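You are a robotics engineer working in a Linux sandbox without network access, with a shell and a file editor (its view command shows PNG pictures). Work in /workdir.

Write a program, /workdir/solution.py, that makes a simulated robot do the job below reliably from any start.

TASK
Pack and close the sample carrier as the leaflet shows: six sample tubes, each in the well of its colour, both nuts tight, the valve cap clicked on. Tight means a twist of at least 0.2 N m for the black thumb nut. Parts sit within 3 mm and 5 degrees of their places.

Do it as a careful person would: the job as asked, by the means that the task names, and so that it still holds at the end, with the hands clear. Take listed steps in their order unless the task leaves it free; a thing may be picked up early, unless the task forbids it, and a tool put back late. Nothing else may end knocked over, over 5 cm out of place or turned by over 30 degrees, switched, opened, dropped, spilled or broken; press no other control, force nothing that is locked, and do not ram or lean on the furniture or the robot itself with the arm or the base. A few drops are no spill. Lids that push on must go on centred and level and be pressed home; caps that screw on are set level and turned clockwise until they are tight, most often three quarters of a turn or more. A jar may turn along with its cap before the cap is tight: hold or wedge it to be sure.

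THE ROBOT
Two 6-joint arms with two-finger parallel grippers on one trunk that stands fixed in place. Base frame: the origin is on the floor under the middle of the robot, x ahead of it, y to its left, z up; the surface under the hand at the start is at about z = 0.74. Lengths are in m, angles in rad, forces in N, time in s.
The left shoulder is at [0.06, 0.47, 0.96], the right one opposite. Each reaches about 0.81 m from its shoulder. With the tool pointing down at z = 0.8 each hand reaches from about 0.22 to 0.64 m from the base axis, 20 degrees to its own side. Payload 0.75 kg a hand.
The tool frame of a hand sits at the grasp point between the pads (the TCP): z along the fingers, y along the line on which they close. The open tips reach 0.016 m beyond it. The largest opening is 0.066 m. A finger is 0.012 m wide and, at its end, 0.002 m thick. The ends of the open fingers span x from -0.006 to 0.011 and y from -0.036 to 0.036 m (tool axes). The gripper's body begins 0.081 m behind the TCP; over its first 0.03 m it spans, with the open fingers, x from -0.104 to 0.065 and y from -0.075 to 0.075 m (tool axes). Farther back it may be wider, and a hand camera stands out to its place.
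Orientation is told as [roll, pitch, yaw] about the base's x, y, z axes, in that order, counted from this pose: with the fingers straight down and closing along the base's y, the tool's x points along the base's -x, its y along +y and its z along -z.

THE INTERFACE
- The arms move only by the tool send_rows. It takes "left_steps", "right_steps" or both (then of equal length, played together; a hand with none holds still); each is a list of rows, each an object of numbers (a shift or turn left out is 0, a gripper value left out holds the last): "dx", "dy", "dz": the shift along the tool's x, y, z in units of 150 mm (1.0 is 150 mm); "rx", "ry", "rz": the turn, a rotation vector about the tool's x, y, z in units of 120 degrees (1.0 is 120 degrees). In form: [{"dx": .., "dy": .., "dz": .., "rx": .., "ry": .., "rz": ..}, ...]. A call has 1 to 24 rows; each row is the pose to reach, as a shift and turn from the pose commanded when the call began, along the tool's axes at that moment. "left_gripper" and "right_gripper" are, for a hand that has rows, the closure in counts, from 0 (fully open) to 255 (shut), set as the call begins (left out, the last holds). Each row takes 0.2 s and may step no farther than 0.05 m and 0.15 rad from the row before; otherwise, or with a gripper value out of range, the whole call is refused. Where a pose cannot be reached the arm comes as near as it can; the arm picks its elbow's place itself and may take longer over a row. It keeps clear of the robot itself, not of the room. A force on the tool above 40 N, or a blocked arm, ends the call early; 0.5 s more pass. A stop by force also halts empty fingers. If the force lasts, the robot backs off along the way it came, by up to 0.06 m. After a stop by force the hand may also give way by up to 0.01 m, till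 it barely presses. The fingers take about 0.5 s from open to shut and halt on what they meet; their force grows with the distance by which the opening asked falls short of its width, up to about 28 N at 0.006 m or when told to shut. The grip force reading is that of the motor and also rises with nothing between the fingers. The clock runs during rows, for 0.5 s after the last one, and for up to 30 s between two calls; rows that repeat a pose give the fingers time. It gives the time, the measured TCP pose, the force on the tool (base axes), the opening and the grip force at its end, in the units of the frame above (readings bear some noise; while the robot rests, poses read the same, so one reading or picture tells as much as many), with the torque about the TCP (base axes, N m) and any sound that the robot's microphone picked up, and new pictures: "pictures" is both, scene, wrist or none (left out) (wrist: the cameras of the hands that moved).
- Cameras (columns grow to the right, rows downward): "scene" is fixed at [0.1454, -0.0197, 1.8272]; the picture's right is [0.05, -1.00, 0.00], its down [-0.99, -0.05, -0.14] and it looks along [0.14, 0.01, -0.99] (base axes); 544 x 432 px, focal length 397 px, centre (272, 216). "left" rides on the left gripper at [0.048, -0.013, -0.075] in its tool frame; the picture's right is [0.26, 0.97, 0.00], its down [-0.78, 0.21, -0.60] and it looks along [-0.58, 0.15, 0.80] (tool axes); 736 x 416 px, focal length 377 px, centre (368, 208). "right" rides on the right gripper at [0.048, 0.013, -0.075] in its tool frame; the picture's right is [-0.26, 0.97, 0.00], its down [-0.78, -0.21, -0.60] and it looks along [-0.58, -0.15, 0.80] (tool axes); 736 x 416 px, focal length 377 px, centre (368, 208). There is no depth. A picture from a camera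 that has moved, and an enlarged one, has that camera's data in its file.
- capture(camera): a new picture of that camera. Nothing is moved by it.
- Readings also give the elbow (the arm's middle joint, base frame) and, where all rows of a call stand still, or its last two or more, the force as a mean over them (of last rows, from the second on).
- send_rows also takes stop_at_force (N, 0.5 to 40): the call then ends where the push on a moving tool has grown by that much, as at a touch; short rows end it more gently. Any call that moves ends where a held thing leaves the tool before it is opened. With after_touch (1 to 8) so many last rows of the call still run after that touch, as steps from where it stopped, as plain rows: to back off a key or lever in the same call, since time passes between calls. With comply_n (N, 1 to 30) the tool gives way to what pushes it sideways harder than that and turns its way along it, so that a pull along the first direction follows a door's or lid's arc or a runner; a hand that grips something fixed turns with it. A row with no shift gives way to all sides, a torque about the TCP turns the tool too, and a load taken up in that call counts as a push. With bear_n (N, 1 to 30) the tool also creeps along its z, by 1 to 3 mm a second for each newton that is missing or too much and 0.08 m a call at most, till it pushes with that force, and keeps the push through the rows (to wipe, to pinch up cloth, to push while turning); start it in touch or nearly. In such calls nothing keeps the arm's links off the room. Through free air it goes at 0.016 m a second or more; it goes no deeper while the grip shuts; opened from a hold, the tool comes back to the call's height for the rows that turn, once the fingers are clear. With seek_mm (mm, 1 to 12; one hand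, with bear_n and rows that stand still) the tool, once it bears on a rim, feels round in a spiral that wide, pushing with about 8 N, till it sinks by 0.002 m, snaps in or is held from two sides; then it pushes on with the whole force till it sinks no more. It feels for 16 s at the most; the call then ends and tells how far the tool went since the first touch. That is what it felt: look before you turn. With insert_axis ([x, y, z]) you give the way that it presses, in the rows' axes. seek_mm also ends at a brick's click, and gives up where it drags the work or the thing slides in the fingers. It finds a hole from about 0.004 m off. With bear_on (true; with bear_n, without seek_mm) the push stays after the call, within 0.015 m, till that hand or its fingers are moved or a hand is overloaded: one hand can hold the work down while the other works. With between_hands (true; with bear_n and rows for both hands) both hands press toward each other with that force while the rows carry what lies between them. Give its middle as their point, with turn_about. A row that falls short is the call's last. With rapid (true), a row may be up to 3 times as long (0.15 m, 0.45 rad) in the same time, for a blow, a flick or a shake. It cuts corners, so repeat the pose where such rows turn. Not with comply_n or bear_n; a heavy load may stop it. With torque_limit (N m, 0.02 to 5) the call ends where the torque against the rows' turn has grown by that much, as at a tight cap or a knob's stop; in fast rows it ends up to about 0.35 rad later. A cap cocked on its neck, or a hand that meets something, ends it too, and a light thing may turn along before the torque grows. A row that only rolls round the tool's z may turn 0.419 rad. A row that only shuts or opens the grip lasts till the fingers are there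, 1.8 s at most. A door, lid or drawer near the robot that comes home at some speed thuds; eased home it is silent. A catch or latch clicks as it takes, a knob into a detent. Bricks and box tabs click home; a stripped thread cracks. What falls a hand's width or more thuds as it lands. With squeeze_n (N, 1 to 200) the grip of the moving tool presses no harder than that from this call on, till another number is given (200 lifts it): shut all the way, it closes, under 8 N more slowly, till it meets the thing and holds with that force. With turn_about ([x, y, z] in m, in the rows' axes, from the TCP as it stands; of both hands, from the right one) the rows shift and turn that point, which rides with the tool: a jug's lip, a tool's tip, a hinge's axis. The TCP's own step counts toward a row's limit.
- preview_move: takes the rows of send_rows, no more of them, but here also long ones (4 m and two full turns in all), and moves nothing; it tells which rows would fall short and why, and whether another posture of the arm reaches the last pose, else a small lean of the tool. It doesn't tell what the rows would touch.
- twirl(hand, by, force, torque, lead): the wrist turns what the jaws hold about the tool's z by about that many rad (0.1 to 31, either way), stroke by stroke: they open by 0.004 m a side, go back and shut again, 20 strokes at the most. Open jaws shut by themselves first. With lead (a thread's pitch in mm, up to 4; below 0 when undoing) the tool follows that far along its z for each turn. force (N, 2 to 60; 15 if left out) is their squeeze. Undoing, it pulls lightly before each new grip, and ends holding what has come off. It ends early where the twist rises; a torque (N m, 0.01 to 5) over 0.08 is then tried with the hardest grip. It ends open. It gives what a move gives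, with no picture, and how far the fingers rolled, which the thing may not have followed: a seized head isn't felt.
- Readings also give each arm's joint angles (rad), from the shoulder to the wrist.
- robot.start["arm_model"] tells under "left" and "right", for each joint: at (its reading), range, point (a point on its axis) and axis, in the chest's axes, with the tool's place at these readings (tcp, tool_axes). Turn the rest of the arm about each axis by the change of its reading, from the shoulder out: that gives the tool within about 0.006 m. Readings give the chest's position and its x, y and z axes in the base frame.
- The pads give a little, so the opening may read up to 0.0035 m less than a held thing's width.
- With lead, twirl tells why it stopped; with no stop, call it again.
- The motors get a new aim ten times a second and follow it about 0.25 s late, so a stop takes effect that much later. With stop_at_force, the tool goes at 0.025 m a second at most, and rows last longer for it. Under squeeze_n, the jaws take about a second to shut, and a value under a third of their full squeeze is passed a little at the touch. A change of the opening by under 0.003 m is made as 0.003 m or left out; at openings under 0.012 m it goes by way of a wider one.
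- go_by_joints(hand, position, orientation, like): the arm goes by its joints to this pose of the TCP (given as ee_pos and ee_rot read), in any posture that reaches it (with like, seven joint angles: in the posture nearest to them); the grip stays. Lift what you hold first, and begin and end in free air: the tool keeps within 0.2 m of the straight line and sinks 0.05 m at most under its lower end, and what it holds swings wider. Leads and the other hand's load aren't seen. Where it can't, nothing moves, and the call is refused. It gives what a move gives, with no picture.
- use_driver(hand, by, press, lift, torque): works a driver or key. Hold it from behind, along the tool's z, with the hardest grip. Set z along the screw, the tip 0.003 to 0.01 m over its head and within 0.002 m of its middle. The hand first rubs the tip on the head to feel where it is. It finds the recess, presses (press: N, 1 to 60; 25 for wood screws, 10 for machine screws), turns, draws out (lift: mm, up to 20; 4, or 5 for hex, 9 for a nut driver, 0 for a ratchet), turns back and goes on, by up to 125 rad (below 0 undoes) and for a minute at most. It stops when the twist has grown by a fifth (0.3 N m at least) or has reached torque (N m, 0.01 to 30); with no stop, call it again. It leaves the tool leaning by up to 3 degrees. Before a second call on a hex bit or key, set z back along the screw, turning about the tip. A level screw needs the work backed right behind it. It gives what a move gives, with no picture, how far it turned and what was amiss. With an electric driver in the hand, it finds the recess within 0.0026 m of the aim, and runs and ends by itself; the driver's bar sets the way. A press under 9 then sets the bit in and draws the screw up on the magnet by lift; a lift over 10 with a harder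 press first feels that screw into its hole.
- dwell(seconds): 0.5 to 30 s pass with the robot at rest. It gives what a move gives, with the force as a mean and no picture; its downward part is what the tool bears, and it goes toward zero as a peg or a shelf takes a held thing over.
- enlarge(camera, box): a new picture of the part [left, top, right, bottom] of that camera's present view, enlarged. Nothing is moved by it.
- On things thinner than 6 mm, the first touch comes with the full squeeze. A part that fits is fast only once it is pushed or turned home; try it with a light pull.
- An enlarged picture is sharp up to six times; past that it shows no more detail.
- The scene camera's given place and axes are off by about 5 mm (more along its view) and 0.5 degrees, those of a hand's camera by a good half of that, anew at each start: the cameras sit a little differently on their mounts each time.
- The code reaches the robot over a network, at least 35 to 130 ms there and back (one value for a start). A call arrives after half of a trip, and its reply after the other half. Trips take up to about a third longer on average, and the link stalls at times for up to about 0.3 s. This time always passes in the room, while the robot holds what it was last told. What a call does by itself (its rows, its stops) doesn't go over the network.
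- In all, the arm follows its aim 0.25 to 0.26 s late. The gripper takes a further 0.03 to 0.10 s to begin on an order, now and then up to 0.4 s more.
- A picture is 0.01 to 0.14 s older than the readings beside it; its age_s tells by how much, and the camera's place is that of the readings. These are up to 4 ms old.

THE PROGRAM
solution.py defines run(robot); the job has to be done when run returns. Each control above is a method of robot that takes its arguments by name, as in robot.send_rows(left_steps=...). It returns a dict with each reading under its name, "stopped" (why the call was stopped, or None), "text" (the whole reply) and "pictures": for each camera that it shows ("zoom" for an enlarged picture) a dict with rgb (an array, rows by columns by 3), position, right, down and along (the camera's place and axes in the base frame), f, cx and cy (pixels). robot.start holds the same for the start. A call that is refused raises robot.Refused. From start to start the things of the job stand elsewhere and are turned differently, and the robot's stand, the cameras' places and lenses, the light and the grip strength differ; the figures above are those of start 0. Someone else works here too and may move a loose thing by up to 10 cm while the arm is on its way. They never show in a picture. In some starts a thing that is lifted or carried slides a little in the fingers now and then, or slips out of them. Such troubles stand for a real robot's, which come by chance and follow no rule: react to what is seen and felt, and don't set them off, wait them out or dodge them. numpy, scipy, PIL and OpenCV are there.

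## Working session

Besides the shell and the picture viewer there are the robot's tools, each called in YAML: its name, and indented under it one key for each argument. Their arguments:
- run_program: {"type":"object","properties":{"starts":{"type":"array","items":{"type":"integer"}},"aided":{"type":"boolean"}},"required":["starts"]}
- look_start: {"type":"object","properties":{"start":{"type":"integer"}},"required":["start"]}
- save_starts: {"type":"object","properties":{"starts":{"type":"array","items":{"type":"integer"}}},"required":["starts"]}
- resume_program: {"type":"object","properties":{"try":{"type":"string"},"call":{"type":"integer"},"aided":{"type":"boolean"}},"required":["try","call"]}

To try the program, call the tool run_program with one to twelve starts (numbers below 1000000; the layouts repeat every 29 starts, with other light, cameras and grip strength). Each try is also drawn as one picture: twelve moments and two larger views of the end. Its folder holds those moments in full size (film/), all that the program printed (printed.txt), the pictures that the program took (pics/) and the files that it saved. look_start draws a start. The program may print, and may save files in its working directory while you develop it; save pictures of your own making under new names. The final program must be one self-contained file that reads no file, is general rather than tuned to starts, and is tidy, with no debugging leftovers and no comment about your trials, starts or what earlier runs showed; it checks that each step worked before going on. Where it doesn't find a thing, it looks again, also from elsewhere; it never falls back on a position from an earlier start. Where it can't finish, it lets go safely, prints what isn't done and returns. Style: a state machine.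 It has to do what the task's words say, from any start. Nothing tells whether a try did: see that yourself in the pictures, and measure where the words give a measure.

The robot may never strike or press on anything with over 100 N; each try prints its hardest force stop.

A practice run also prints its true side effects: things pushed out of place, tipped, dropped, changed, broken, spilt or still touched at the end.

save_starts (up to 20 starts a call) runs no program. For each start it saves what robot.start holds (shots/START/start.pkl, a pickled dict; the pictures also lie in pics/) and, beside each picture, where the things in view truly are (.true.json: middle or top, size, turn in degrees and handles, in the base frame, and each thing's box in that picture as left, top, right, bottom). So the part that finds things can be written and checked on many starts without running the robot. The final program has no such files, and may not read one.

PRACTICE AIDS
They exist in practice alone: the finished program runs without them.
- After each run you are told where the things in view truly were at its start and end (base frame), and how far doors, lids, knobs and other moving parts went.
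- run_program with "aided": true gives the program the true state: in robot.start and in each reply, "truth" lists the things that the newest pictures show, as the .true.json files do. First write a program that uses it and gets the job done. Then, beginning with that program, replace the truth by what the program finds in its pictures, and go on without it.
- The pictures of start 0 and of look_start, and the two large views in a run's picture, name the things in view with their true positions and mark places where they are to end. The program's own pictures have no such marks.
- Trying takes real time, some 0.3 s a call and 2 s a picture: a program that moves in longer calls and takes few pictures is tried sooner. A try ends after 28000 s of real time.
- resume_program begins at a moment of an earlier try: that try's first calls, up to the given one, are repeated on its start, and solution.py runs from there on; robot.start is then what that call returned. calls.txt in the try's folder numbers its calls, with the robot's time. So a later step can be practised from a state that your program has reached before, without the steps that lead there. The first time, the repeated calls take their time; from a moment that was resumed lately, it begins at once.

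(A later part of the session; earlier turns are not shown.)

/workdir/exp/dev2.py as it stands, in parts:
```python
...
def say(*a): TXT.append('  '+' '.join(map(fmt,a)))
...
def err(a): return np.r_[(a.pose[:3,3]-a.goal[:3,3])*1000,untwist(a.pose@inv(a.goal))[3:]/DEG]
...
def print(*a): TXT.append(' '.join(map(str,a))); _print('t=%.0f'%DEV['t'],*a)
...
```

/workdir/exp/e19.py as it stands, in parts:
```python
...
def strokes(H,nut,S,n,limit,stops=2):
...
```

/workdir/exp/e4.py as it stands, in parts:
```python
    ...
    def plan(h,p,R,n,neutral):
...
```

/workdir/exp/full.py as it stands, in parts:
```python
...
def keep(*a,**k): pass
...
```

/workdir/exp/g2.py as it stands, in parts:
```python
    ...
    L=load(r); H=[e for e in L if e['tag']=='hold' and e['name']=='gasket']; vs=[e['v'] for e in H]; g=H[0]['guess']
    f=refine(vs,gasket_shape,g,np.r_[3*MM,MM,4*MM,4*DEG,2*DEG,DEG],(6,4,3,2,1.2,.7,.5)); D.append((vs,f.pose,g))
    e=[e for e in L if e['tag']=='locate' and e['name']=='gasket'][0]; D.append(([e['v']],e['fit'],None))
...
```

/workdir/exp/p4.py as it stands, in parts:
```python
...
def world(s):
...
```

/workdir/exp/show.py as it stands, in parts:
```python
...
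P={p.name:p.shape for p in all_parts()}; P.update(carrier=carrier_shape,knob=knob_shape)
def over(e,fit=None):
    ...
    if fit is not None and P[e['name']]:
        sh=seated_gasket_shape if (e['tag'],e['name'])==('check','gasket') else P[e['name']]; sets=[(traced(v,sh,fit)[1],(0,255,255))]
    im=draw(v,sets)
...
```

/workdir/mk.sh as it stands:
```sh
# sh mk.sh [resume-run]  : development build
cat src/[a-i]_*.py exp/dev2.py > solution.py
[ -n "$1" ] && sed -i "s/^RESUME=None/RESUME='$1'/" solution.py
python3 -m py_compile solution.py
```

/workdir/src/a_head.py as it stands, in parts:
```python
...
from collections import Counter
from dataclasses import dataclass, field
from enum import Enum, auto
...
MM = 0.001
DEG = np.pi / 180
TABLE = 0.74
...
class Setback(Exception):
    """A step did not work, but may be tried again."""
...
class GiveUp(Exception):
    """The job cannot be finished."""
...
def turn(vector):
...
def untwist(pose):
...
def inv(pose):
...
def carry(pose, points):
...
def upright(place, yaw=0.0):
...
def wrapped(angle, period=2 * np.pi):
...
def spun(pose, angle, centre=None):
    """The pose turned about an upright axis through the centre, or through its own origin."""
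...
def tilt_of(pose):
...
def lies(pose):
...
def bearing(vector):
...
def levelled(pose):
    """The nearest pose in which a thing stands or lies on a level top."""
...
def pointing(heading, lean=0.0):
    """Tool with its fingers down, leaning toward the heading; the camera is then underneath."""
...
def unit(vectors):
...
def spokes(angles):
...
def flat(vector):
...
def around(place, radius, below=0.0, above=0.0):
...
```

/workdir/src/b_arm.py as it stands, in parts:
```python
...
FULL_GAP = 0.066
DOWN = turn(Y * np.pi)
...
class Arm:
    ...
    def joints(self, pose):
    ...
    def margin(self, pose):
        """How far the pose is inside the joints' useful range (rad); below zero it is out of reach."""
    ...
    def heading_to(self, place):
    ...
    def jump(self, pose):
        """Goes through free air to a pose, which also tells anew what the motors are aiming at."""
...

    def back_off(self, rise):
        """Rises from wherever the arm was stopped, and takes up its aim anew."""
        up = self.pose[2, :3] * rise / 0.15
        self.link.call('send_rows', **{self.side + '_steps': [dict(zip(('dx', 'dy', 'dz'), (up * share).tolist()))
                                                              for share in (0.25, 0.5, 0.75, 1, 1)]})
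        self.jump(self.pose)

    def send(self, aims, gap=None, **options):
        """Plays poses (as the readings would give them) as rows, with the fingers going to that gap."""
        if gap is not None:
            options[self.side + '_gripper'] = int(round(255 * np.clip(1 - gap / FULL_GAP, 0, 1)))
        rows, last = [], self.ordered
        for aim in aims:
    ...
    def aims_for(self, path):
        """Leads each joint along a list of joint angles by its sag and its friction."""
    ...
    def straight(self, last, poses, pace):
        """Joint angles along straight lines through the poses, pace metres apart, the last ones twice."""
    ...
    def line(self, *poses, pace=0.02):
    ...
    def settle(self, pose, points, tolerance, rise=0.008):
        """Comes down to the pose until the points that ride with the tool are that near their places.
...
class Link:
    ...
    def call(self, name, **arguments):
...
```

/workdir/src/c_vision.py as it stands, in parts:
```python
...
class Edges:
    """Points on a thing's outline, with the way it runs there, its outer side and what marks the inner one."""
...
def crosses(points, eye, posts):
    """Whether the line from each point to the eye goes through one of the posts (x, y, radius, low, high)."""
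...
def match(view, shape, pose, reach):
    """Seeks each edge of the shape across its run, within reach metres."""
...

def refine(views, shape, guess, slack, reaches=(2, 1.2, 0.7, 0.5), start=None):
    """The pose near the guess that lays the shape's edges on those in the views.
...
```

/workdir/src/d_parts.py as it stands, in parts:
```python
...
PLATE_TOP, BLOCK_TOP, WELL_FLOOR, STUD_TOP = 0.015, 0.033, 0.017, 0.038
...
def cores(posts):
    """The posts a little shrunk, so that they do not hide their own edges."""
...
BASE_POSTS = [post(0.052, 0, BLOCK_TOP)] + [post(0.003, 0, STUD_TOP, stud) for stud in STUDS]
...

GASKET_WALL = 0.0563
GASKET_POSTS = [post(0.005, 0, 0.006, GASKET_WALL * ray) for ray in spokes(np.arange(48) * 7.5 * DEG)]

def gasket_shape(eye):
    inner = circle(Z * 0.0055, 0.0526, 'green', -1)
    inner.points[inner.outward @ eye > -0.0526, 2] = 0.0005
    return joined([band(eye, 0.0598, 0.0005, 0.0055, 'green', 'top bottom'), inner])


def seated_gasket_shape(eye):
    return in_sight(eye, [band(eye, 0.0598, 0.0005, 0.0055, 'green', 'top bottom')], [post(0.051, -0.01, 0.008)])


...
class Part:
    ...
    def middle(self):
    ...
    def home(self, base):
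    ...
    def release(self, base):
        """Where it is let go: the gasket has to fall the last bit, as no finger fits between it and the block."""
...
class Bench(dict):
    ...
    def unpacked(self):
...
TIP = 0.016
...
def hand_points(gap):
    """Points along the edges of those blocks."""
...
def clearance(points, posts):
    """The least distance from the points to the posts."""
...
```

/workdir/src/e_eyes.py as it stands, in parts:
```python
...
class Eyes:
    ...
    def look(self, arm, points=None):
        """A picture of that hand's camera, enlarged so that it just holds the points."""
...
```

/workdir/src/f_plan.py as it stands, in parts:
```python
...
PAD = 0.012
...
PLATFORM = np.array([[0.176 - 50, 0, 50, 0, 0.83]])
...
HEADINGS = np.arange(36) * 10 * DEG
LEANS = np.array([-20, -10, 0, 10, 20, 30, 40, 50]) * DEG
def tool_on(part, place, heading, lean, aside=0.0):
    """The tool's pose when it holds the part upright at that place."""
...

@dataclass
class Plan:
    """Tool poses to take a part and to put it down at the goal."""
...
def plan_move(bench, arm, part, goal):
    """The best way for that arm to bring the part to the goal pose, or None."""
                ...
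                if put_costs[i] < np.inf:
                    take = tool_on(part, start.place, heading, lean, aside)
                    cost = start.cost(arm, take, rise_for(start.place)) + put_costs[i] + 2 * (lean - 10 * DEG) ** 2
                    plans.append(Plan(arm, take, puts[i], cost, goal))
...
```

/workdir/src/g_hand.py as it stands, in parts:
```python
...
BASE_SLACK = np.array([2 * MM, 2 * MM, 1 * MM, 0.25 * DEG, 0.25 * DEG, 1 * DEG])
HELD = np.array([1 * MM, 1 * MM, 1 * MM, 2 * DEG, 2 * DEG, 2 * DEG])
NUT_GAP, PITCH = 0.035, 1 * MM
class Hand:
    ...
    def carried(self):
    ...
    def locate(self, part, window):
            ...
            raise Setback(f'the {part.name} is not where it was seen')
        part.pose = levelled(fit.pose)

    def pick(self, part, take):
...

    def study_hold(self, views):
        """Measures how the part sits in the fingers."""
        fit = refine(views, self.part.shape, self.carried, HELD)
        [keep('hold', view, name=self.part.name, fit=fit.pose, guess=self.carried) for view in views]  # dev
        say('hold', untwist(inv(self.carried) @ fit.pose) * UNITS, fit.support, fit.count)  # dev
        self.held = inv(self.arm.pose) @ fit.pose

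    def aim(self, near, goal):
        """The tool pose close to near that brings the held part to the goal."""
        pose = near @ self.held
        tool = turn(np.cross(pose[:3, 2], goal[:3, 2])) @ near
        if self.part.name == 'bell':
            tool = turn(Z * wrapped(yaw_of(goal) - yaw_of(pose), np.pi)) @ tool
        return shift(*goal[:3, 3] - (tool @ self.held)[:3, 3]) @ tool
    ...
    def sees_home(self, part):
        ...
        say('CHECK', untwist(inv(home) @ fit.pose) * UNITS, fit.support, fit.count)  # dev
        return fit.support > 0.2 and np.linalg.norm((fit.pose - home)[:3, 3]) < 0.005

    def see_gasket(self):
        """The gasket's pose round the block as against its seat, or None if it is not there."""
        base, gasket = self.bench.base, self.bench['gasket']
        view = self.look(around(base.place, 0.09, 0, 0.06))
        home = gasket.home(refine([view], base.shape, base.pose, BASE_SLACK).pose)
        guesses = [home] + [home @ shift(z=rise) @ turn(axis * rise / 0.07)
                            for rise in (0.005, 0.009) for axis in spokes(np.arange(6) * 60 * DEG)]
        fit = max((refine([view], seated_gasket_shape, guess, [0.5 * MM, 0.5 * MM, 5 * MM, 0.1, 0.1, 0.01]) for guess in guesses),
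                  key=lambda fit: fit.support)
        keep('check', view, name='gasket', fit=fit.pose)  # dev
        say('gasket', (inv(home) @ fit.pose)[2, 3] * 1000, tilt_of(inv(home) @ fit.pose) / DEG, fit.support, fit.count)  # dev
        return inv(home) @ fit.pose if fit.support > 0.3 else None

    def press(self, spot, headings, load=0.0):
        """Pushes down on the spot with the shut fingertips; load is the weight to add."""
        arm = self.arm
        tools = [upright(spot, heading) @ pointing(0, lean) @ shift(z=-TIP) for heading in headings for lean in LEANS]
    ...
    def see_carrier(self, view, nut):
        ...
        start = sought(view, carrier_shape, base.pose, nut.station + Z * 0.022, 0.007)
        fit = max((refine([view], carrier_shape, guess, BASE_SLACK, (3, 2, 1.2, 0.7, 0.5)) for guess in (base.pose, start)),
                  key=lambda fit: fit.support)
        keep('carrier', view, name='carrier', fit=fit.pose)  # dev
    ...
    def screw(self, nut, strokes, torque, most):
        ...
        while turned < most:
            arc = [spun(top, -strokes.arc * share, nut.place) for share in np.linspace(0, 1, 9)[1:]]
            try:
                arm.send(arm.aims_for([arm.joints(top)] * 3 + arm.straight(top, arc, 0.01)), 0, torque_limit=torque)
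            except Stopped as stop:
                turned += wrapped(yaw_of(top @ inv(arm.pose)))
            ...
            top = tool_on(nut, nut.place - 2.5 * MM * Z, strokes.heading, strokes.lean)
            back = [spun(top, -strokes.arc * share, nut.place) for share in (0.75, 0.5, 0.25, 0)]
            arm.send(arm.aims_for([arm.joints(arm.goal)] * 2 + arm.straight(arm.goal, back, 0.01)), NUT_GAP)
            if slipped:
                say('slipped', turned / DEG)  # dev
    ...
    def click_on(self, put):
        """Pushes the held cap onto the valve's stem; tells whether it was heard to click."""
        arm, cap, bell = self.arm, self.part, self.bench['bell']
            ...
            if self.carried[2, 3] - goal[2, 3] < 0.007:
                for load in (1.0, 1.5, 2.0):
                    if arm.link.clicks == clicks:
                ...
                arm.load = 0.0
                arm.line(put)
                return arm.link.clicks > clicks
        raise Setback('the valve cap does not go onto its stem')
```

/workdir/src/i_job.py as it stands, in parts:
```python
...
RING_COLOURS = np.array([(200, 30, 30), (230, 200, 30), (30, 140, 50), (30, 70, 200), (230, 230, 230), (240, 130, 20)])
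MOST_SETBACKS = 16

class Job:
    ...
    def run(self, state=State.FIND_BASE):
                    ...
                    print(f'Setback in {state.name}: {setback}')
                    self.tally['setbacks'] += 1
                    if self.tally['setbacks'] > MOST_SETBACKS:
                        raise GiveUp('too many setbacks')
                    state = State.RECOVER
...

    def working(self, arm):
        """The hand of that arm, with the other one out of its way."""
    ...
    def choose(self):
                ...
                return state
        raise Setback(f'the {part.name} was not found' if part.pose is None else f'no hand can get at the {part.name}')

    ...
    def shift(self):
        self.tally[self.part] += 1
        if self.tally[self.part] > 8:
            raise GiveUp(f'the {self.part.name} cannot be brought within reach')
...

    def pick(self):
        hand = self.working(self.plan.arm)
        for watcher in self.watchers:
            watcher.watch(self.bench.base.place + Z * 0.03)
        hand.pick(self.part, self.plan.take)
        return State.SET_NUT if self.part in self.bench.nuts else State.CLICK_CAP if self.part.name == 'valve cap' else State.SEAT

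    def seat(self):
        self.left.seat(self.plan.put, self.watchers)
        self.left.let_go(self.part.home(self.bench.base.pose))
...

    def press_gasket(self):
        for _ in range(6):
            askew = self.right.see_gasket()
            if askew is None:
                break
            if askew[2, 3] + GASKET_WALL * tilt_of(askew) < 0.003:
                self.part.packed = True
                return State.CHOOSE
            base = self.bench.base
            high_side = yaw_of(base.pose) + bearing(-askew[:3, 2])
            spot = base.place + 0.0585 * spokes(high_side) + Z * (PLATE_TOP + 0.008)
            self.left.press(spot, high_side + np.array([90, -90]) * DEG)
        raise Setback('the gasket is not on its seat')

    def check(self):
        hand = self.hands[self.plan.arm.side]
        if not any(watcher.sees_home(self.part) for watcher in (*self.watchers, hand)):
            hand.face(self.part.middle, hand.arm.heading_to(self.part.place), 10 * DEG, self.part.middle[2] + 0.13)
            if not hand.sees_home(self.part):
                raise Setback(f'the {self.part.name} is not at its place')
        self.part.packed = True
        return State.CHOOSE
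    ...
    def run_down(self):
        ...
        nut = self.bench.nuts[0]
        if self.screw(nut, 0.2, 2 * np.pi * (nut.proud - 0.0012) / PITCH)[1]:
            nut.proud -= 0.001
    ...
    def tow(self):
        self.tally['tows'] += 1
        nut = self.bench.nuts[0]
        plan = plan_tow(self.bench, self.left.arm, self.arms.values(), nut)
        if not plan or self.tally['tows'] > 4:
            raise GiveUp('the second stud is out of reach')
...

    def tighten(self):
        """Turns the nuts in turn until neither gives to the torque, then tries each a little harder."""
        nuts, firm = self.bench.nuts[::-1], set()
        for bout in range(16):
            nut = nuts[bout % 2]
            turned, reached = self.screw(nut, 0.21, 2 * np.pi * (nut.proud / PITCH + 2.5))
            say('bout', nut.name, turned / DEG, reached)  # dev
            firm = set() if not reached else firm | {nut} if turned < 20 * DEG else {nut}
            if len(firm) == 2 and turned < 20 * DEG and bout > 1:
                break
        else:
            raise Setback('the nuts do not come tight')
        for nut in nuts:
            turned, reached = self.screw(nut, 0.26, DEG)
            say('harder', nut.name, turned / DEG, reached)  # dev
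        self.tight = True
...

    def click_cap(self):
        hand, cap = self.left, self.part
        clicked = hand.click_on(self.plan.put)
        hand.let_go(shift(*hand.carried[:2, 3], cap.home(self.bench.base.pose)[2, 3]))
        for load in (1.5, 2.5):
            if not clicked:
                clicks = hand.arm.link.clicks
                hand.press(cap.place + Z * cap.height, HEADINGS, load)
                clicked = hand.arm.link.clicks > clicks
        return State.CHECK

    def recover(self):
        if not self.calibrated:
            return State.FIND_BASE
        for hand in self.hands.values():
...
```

```bash
cd /workdir; cat > ed.py <<'E'
import re
def sub(f,a,b,n=1):
    f='/workdir/src/'+[x for x in __import__('os').listdir('/workdir/src') if x.startswith(f+'_')][0]
    s=open(f).read(); assert s.count(a)>=1,(f,a); open(f,'w').write(s.replace(a,b,n))
def redef(f,name,new):
    """replace def name (function or method) up to the next def/class/section at same or lower indent"""
    f='/workdir/src/'+[x for x in __import__('os').listdir('/workdir/src') if x.startswith(f+'_')][0]
    L=open(f).read().split('\n'); i=[k for k,l in enumerate(L) if re.match(r'\s*def '+name+r'\(',l)]; assert len(i)==1,(name,i); i=i[0]
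    ind=len(L[i])-len(L[i].lstrip()); j=i+1
    while j<len(L) and (not L[j].strip() or len(L[j])-len(L[j].lstrip())>ind): j+=1
    while not L[j-1].strip(): j-=1
    if not new:
        while j<len(L) and not L[j].strip(): j+=1
    L[i:j]=new.strip('\n').split('\n') if new else []; open(f,'w').write('\n'.join(L))
E
python3 - <<'E'
from ed import *
sub('d','GASKET_WALL = 0.0563','GASKET_WALL = 0.0562')
redef('d','gasket_shape','''
def gasket_shape(eye):
    """Both outlines of a ring whose section is a rounded box."""
    rays = np.tile(spokes(np.arange(90) * 4 * DEG), (2, 1))
    core, along = GASKET_WALL * rays + Z * 0.003, np.cross(Z, rays)
    outward = unit(np.cross(along, eye - core)) * np.repeat([[1], [-1]], 90, 0)
    corner = 1.55 * rays * np.tanh(20 * (outward * rays).sum(1, keepdims=True)) + 0.8 * Z * np.tanh(20 * outward[:, 2:])
    return Edges(core + (2.17 * outward + corner) * MM, along, outward, np.full(180, 'green', object))
''')
redef('d','seated_gasket_shape','''
def gasket_round_block(pose):
    """The gasket's shape near that pose on the base, less what the block hides."""
    def shape(eye):
        edges = gasket_shape(eye)
        return edges[~crosses(carry(pose, edges.points), carry(pose, eye), cores(BASE_POSTS[:1]))]
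    return shape
''')
redef('b','back_off','''
    def back_off(self, rise):
        """Rises from wherever the arm was stopped, away from the other one if need be, and takes up its aim anew."""
        for way in (Z * rise, *[0.03 * Z + 0.04 * self.sign * Y] * 4):
            step = way @ self.pose[:3, :3] / 0.15
            self.link.call('send_rows', **{self.side + '_steps': [dict(zip(('dx', 'dy', 'dz'), (step * share).tolist()))
                                                                  for share in (0.25, 0.5, 0.75, 1, 1)]})
            self.astray = True
            with suppress(Setback):
                return self.jump(self.pose)
        raise Setback(f'the {self.side} arm does not come free')
''')
sub('a','from dataclasses','from contextlib import suppress\nfrom dataclasses')
# planning
sub('f','''                    take = tool_on(part, start.place, heading, lean, aside)
''','''                    slope = -aside * spokes(heading + 90 * DEG) @ part.pose[:3, 2]
                    take = tool_on(part, start.place + Z * slope, heading, lean, aside)
''')
sub('f','''@dataclass
class Strokes:''','''def pressing(bench, arm, spots, gap, leans=LEANS):
    """The handiest tool pose to push down with the fingertips on one of the spots (poses), or None."""
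    points, posts = hand_points(gap), bench.posts(bench.base, bench.unpacked[0], *bench.packed)
    tools = [spot @ pointing(0, lean) @ shift(z=-TIP) for lean in sorted(leans, key=abs) for spot in spots]
    return next((tool for tool in tools if min(arm.margin(tool), arm.margin(shift(z=0.03) @ tool)) > 0.04
                 and clearance(carry(tool, points), np.r_[posts, PLATFORM]) > 0.003), None)


def plan_gasket_press(bench, arm, high_side):
    """A tool pose and a gap to push a hanging gasket off the block's edge.

    It rolls away under one fingertip, so two straddle its high side; where they cannot, one rolls it toward the arm.
    """
    top = bench.base.place + Z * (PLATE_TOP + 0.01)
    for aside in np.array([0, 12, -12, 24, -24]) * DEG:
        spot = upright(top, high_side + aside) @ shift(0.0495)
        for spots, leans in (([spot @ turn(Z * np.pi)], LEANS[1:6]), ([spot], LEANS[:4])):
            tool = pressing(bench, arm, spots, FULL_GAP, leans)
            if tool is not None:
                return tool, FULL_GAP
    far_side = high_side + np.clip(wrapped(arm.heading_to(top) - high_side), -15 * DEG, 15 * DEG)
    spot = upright(top, far_side) @ shift(0.058)
    return pressing(bench, arm, [spot @ turn(Z * heading * DEG) for heading in (90, -90, 120, -120, 60, -60)], 0), 0


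@dataclass
class Strokes:''')
# hand
sub('g',"        part.pose = levelled(fit.pose)\n","        part.pose = fit.pose if 4 * DEG < tilt_of(guess) < 30 * DEG else levelled(fit.pose)\n")
redef('g','study_hold','''
    def study_hold(self, views):
        """Measures how the part sits in the fingers; it may have slid or swung."""
        guess, grip = self.carried, carry(self.arm.pose, Z * PAD)
        hanging = shift(*grip) @ turn(np.cross(guess[:3, 2], Z)) @ shift(*-grip) @ guess
        starts = [guess] if lies(guess) or tilt_of(guess) < 3 * DEG else [guess, hanging]
        close = refine(views, self.part.shape, guess, HELD)
        wide = max((refine(views, self.part.shape, start, 3 * HELD, (6, 4, 3, 2, 1.2, 0.7, 0.5)) for start in starts), key=by_support)
        fit = wide if wide.support > close.support + 0.05 else close
        [keep('hold', view, name=self.part.name, fit=fit.pose, guess=guess) for view in views]  # dev
        say('hold', untwist(inv(guess) @ fit.pose) * UNITS, close.support, wide.support, fit.count)  # dev
        self.held = inv(self.arm.pose) @ fit.pose
''')
sub('c','''def refine(''','''def by_support(fit):
    return fit.support


def refine(''')
sub('g','''for guess in (base.pose, start)),
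                  key=lambda fit: fit.support)''','''for guess in (base.pose, start)),
                  key=by_support)''')
redef('g','see_gasket','''
    def see_gasket(self):
        """The gasket's pose in the base's frame, or None if it is not round the block or on it."""
        base = self.bench.base
        self.face(base.place + Z * 0.025, self.arm.heading_to(base.place), 10 * DEG, TABLE + 0.17)
        view = self.look(around(base.place, 0.09, 0, 0.05))
        seen = refine([view], base.shape, base.pose, BASE_SLACK, (3, 2, 1.2, 0.7, 0.5)).pose
        guesses = [shift(z=PLATE_TOP), shift(z=BLOCK_TOP)] + [
            shift(*Z * (PLATE_TOP + rise) - aside * high) @ turn(np.cross(high, Z) * rise / GASKET_WALL)
            for rise, aside in ((0.008, 0), (0.012, 0.004), (0.014, 0.012)) for high in spokes(np.arange(8) * 45 * DEG)]
        fit = max((refine([view], gasket_round_block(guess), seen @ guess, 2 * HELD, (4, 3, 2, 1.2, 0.7)) for guess in guesses),
                  key=by_support)
        keep('check', view, name='gasket', fit=fit.pose)  # dev
        say('gasket', (inv(seen) @ fit.pose)[:3, 3] * 1000, tilt_of(inv(seen) @ fit.pose) / DEG, bearing(-fit.pose[:3, 2]) / DEG, fit.support, fit.count)  # dev
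        return inv(seen) @ fit.pose if fit.support > 0.35 else None
''')
redef('g','press','''
    def press(self, tool, gap, load=0.0):
        """Pushes down with the fingertips a little past the tool pose; load is the weight to add."""
        arm = self.arm
        arm.grip(gap, rows=1)
        self.travel(shift(z=0.025) @ tool)
        arm.settle(shift(z=0.017) @ tool, [Z * TIP], 1.2 * MM)
        arm.line(shift(z=-0.006) @ tool, pace=0.003)
        if load:
            arm.load = -load
            arm.line(arm.goal, arm.goal)
            arm.load = 0.0
        say('pressed', gap, tilt_of(tool @ DOWN) / DEG, err(arm))  # dev
        arm.line(shift(z=0.03) @ tool)
''')
sub('g',"return fit.support > 0.2 and np","return fit.support > 0.33 and np")
sub('g',"for load in (1.0, 1.5, 2.0):","for load in (1.0, 1.5, 2.0, 2.5):")
sub('g',"""            arc = [spun(top, -strokes.arc * share, nut.place) for share in np.linspace(0, 1, 9)[1:]]
            try:
                arm.send(arm.aims_for([arm.joints(top)] * 3 + arm.straight(top, arc, 0.01)), 0, torque_limit=torque)
""","""            shares = np.r_[0, 0, np.linspace(0, 1, 9 if nut.proud > 0 else 17), 1]
            try:
                arm.send(arm.aims_for([arm.joints(spun(top, -strokes.arc * share, nut.place)) for share in shares]),
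                         0, torque_limit=torque)
""")
sub('g',"""            back = [spun(top, -strokes.arc * share, nut.place) for share in (0.75, 0.5, 0.25, 0)]
            arm.send(arm.aims_for([arm.joints(arm.goal)] * 2 + arm.straight(arm.goal, back, 0.01)), NUT_GAP)
""","""            shares = np.r_[1, np.linspace(1, 0, 9), 0]
            arm.send(arm.aims_for([arm.joints(spun(top, -strokes.arc * share, nut.place)) for share in shares]), NUT_GAP)
""")
# job
sub('i','''                    self.tally['setbacks'] += 1
                    if self.tally['setbacks'] > MOST_SETBACKS:
''','''                    self.tally.update(['setbacks', str(setback)])
                    if self.tally['setbacks'] > MOST_SETBACKS or self.tally[str(setback)] > MOST_ALIKE:
''')
sub('i','MOST_SETBACKS = 16','MOST_SETBACKS, MOST_ALIKE = 20, 3')
redef('i','pick','''
    def pick(self):
        hand = self.working(self.plan.arm)
        for watcher in self.watchers:
            hand.park()
            watcher.watch(self.bench.base.place + Z * 0.03)
        hand.pick(self.part, self.plan.take)
        return State.SET_NUT if self.part in self.bench.nuts else State.CLICK_CAP if self.part.name == 'valve cap' else State.SEAT
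''')
redef('i','press_gasket','''
    def press_gasket(self):
        """Pushes the gasket down if it hangs on the block's edge; one that lies on top is taken up anew."""
        hand, base, gasket = self.working(self.left.arm), self.bench.base, self.part
        for presses_left in range(8, -1, -1):
            pose = hand.see_gasket()
            if pose is None:
                raise Setback('the gasket is not at its place')
            gasket.pose, gasket.packed = base.pose @ pose, pose[2, 3] + GASKET_WALL * tilt_of(pose) < PLATE_TOP + 0.005
            if gasket.packed or flat(pose[:3, 3]) > 0.0035 and presses_left < 8 or not presses_left:
                break
            tool, gap = plan_gasket_press(self.bench, hand.arm, bearing(-gasket.pose[:3, 2]))
            if tool is None:
                break
            hand.press(tool, gap)
        if gasket.packed:
            gasket.pose = gasket.home(base.pose)
        elif self.tried(gasket) > 4:
            raise GiveUp('the gasket does not go onto its seat')
        return State.CHOOSE
''')
sub('i','''    def working(self''','''    def tried(self, what):
        self.tally[what] += 1
        return self.tally[what]

    def working(self''')
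sub('i','''        self.tally[self.part] += 1
        if self.tally[self.part] > 8:''','''        if self.tried(self.part) > 8:''')
sub('i','''        self.tally['tows'] += 1
''','')
sub('i',"self.tally['tows'] > 4","self.tried('tows') > 4")
redef('i','tighten','''
    def tighten(self):
        """Turns both nuts down and then harder, until neither gives to the torque that is asked."""
        nuts = self.bench.nuts[::-1]
        for bout in range(5):
            turns = [self.screw(nut, TIGHT, 2 * np.pi * (nut.proud / PITCH + 2)) for nut in nuts]
            say('bout', turns)  # dev
            if bout and all(reached and turned < 20 * DEG for turned, reached in turns):
                self.tight = True
                self.follow_nuts()
                return State.CHOOSE
            for nut in nuts:
                self.screw(nut, 1.3 * TIGHT, 90 * DEG)
        raise Setback('the nuts do not come tight')
''')
sub('i','MOST_SETBACKS, MOST','TIGHT = 0.21\nMOST_SETBACKS, MOST')
sub('i',"self.screw(nut, 0.2, 2","self.screw(nut, TIGHT, 2")
redef('i','click_cap','''
    def click_cap(self):
        hand, cap = self.left, self.part
        clicks = hand.arm.link.clicks
        hand.click_on(self.plan.put)
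        hand.let_go(shift(*hand.carried[:2, 3], cap.home(self.bench.base.pose)[2, 3]))
        tool = pressing(self.bench, hand.arm, [upright(cap.place + Z * cap.height, heading) for heading in HEADINGS], 0)
        for load in (1.5, 2.5, 3.0):
            if hand.arm.link.clicks == clicks and tool is not None:
                hand.press(tool, 0, load)
        if hand.arm.link.clicks == clicks:
            raise GiveUp('the valve cap does not click')
        return State.CHECK
''')
sub('g',"""Pushes the held cap onto the valve's stem; tells whether it was heard to click.""","""Pushes the held cap onto the valve's stem, harder and harder until it is heard to click.""")
sub('g',"""                arm.line(put)
                return arm.link.clicks > clicks""","""                return arm.line(put)""")
sub('i','''        raise Setback(f'the {part.name} was not found' if''','''        self.part = next((other for other in parts if other.pose is None and other.handled), None)
        if self.part:
            self.part.handled = False
            return State.PRESS_GASKET if self.part.name == 'gasket' else State.CHECK
        raise Setback(f'the {part.name} was not found' if''')
E
grep -n "def check" -A10 src/i_job.py
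```

```text
310:    def check(self):
311-        hand = self.hands[self.plan.arm.side]
312-        if not any(watcher.sees_home(self.part) for watcher in (*self.watchers, hand)):
313-            hand.face(self.part.middle, hand.arm.heading_to(self.part.place), 10 * DEG, self.part.middle[2] + 0.13)
314-            if not hand.sees_home(self.part):
315-                raise Setback(f'the {self.part.name} is not at its place')
316-        self.part.packed = True
317-        return State.CHOOSE
318-
319-    # ------------------------------------------------------------ closing the carrier
320-
```

```bash
cd /workdir; python3 - <<'E'
from ed import *
redef('i','check','''
    def check(self):
        part, hand = self.part, self.left
        if not any(watcher.sees_home(part) for watcher in (*self.watchers, hand)):
            self.right.park()
            hand.face(part.middle, hand.arm.heading_to(part.place), 10 * DEG, part.middle[2] + 0.13)
            if not hand.sees_home(part):
                raise Setback(f'the {part.name} is not at its place')
        part.packed = True
        return State.CHOOSE
''')
sub('i','''        self.part = next((other for other in parts if other.pose is None and other.handled), None)
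        if self.part:
            self.part.handled = False
            return''','''        for self.part in (lost for lost in parts if lost.pose is None and lost.handled and self.tried((lost, 'lost')) < 3):
            self.part.pose = self.part.home(bench.base.pose)
            return''')
sub('f',"def pressing(bench, arm, spots","def pressing(bench, arm, part, spots")
sub('f',"bench.unpacked[0], *bench.packed","part, *bench.packed")
sub('f',"pressing(bench, arm, spots, FULL","pressing(bench, arm, gasket, spots, FULL")
sub('f',"pressing(bench, arm, [spot @","pressing(bench, arm, gasket, [spot @")
sub('f',"    top = bench.base.place + Z * (PLATE_TOP + 0.01)","    gasket, top = bench['gasket'], bench.base.place + Z * (PLATE_TOP + 0.01)")
sub('i',"pressing(self.bench, hand.arm, [","pressing(self.bench, hand.arm, cap, [")
E
sed -i "s/sh=seated_gasket_shape if (e\['tag'\],e\['name'\])==('check','gasket') else P\[e\['name'\]\]/sh=P[e['name']]/" exp/show.py
cat > exp/p6.py <<'E'
from p4 import *
for s in (0,2,4,5,9,11,21):
    j=world(s); P=j.bench; a=j.left.arm; o=[]
    for h in range(0,360,30):
        t,g=plan_gasket_press(P,a,h*DEG); o.append('-' if t is None else '%d/%d'%(2 if g else 1,tilt_of(t@DOWN)/DEG+.5))
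    g=P['gasket']; r=[]
    for h in range(0,360,60):
        high=spokes(h*DEG); g.pose=shift(*P.base.place+Z*(PLATE_TOP+.012)-.004*high)@turn(np.cross(high,Z)*.012/GASKET_WALL)
        p=plan_move(P,a,g,g.release(P.base.pose)); r.append(p and (round(wrapped(bearing(p.take[:3,3]-g.place)-h*DEG)/DEG),round(p.cost,1)))
    print(s,round(a.heading_to(P.base.place)/DEG),' '.join(o),str(r).replace('np.float64',''))
E
cd exp; python3 p6.py; cd ..; sh mk.sh
```

```text
0 -44 2/0 2/0 2/0 2/0 2/0 2/0 2/0 2/0 2/0 2/0 2/10 2/10 [(22, (0.9)), (2, (0.8)), (-20, (1.0)), (18, (0.9)), (-12, (0.8)), (-32, (1.1))]
2 -35 2/0 2/0 2/0 2/0 2/0 2/0 2/0 2/0 2/0 2/0 2/0 2/0 [(22, (1.0)), (2, (0.8)), (-20, (1.0)), (18, (0.9)), (-12, (0.8)), (-20, (1.0))]
4 -44 1/30 1/20 2/10 2/0 2/0 2/0 2/0 2/10 1/20 1/30 - - [(44, (1.1)), (-6, (0.9)), (-18, (1.1)), (16, (1.0)), (-14, (0.9)), (-56, (1.9))]
5 -27 - 1/30 2/20 2/10 2/0 2/0 2/0 2/10 2/10 1/20 - - [(46, (1.5)), (4, (0.9)), (-8, (1.0)), (18, (1.0)), (-4, (0.9)), (-46, (1.4))]
9 -31 - 1/20 2/10 2/10 2/0 2/0 2/0 2/10 2/10 1/30 - - [(46, (1.4)), (4, (0.9)), (-18, (1.0)), (8, (1.0)), (-4, (0.9)), (-46, (1.5))]
11 -43 1/30 1/20 2/10 2/0 2/0 2/0 2/0 2/0 2/10 1/20 - - [(34, (1.0)), (2, (0.8)), (-18, (1.0)), (18, (0.9)), (-14, (0.9)), (-54, (1.7))]
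21 -26 2/0 2/0 2/0 2/0 2/0 2/0 2/0 2/0 2/0 2/0 2/0 2/0 [(20, (1.0)), (12, (0.8)), (-18, (0.9)), (20, (1.0)), (-2, (0.8)), (-22, (1.0))]
```

```bash
cd /workdir; python3 - <<'E'
from ed import *
sub('f',"""    return pressing(bench, arm, gasket, [spot @ turn(Z * heading * DEG) for heading in (90, -90, 120, -120, 60, -60)], 0), 0""","""    spots = [spot @ turn(Z * heading * DEG) for heading in (90, -90, 120, -120, 60, -60, 30, -30, 0)]
    return pressing(bench, arm, gasket, spots, 0), 0""")
E
sh mk.sh
```

```text
(no output)
```

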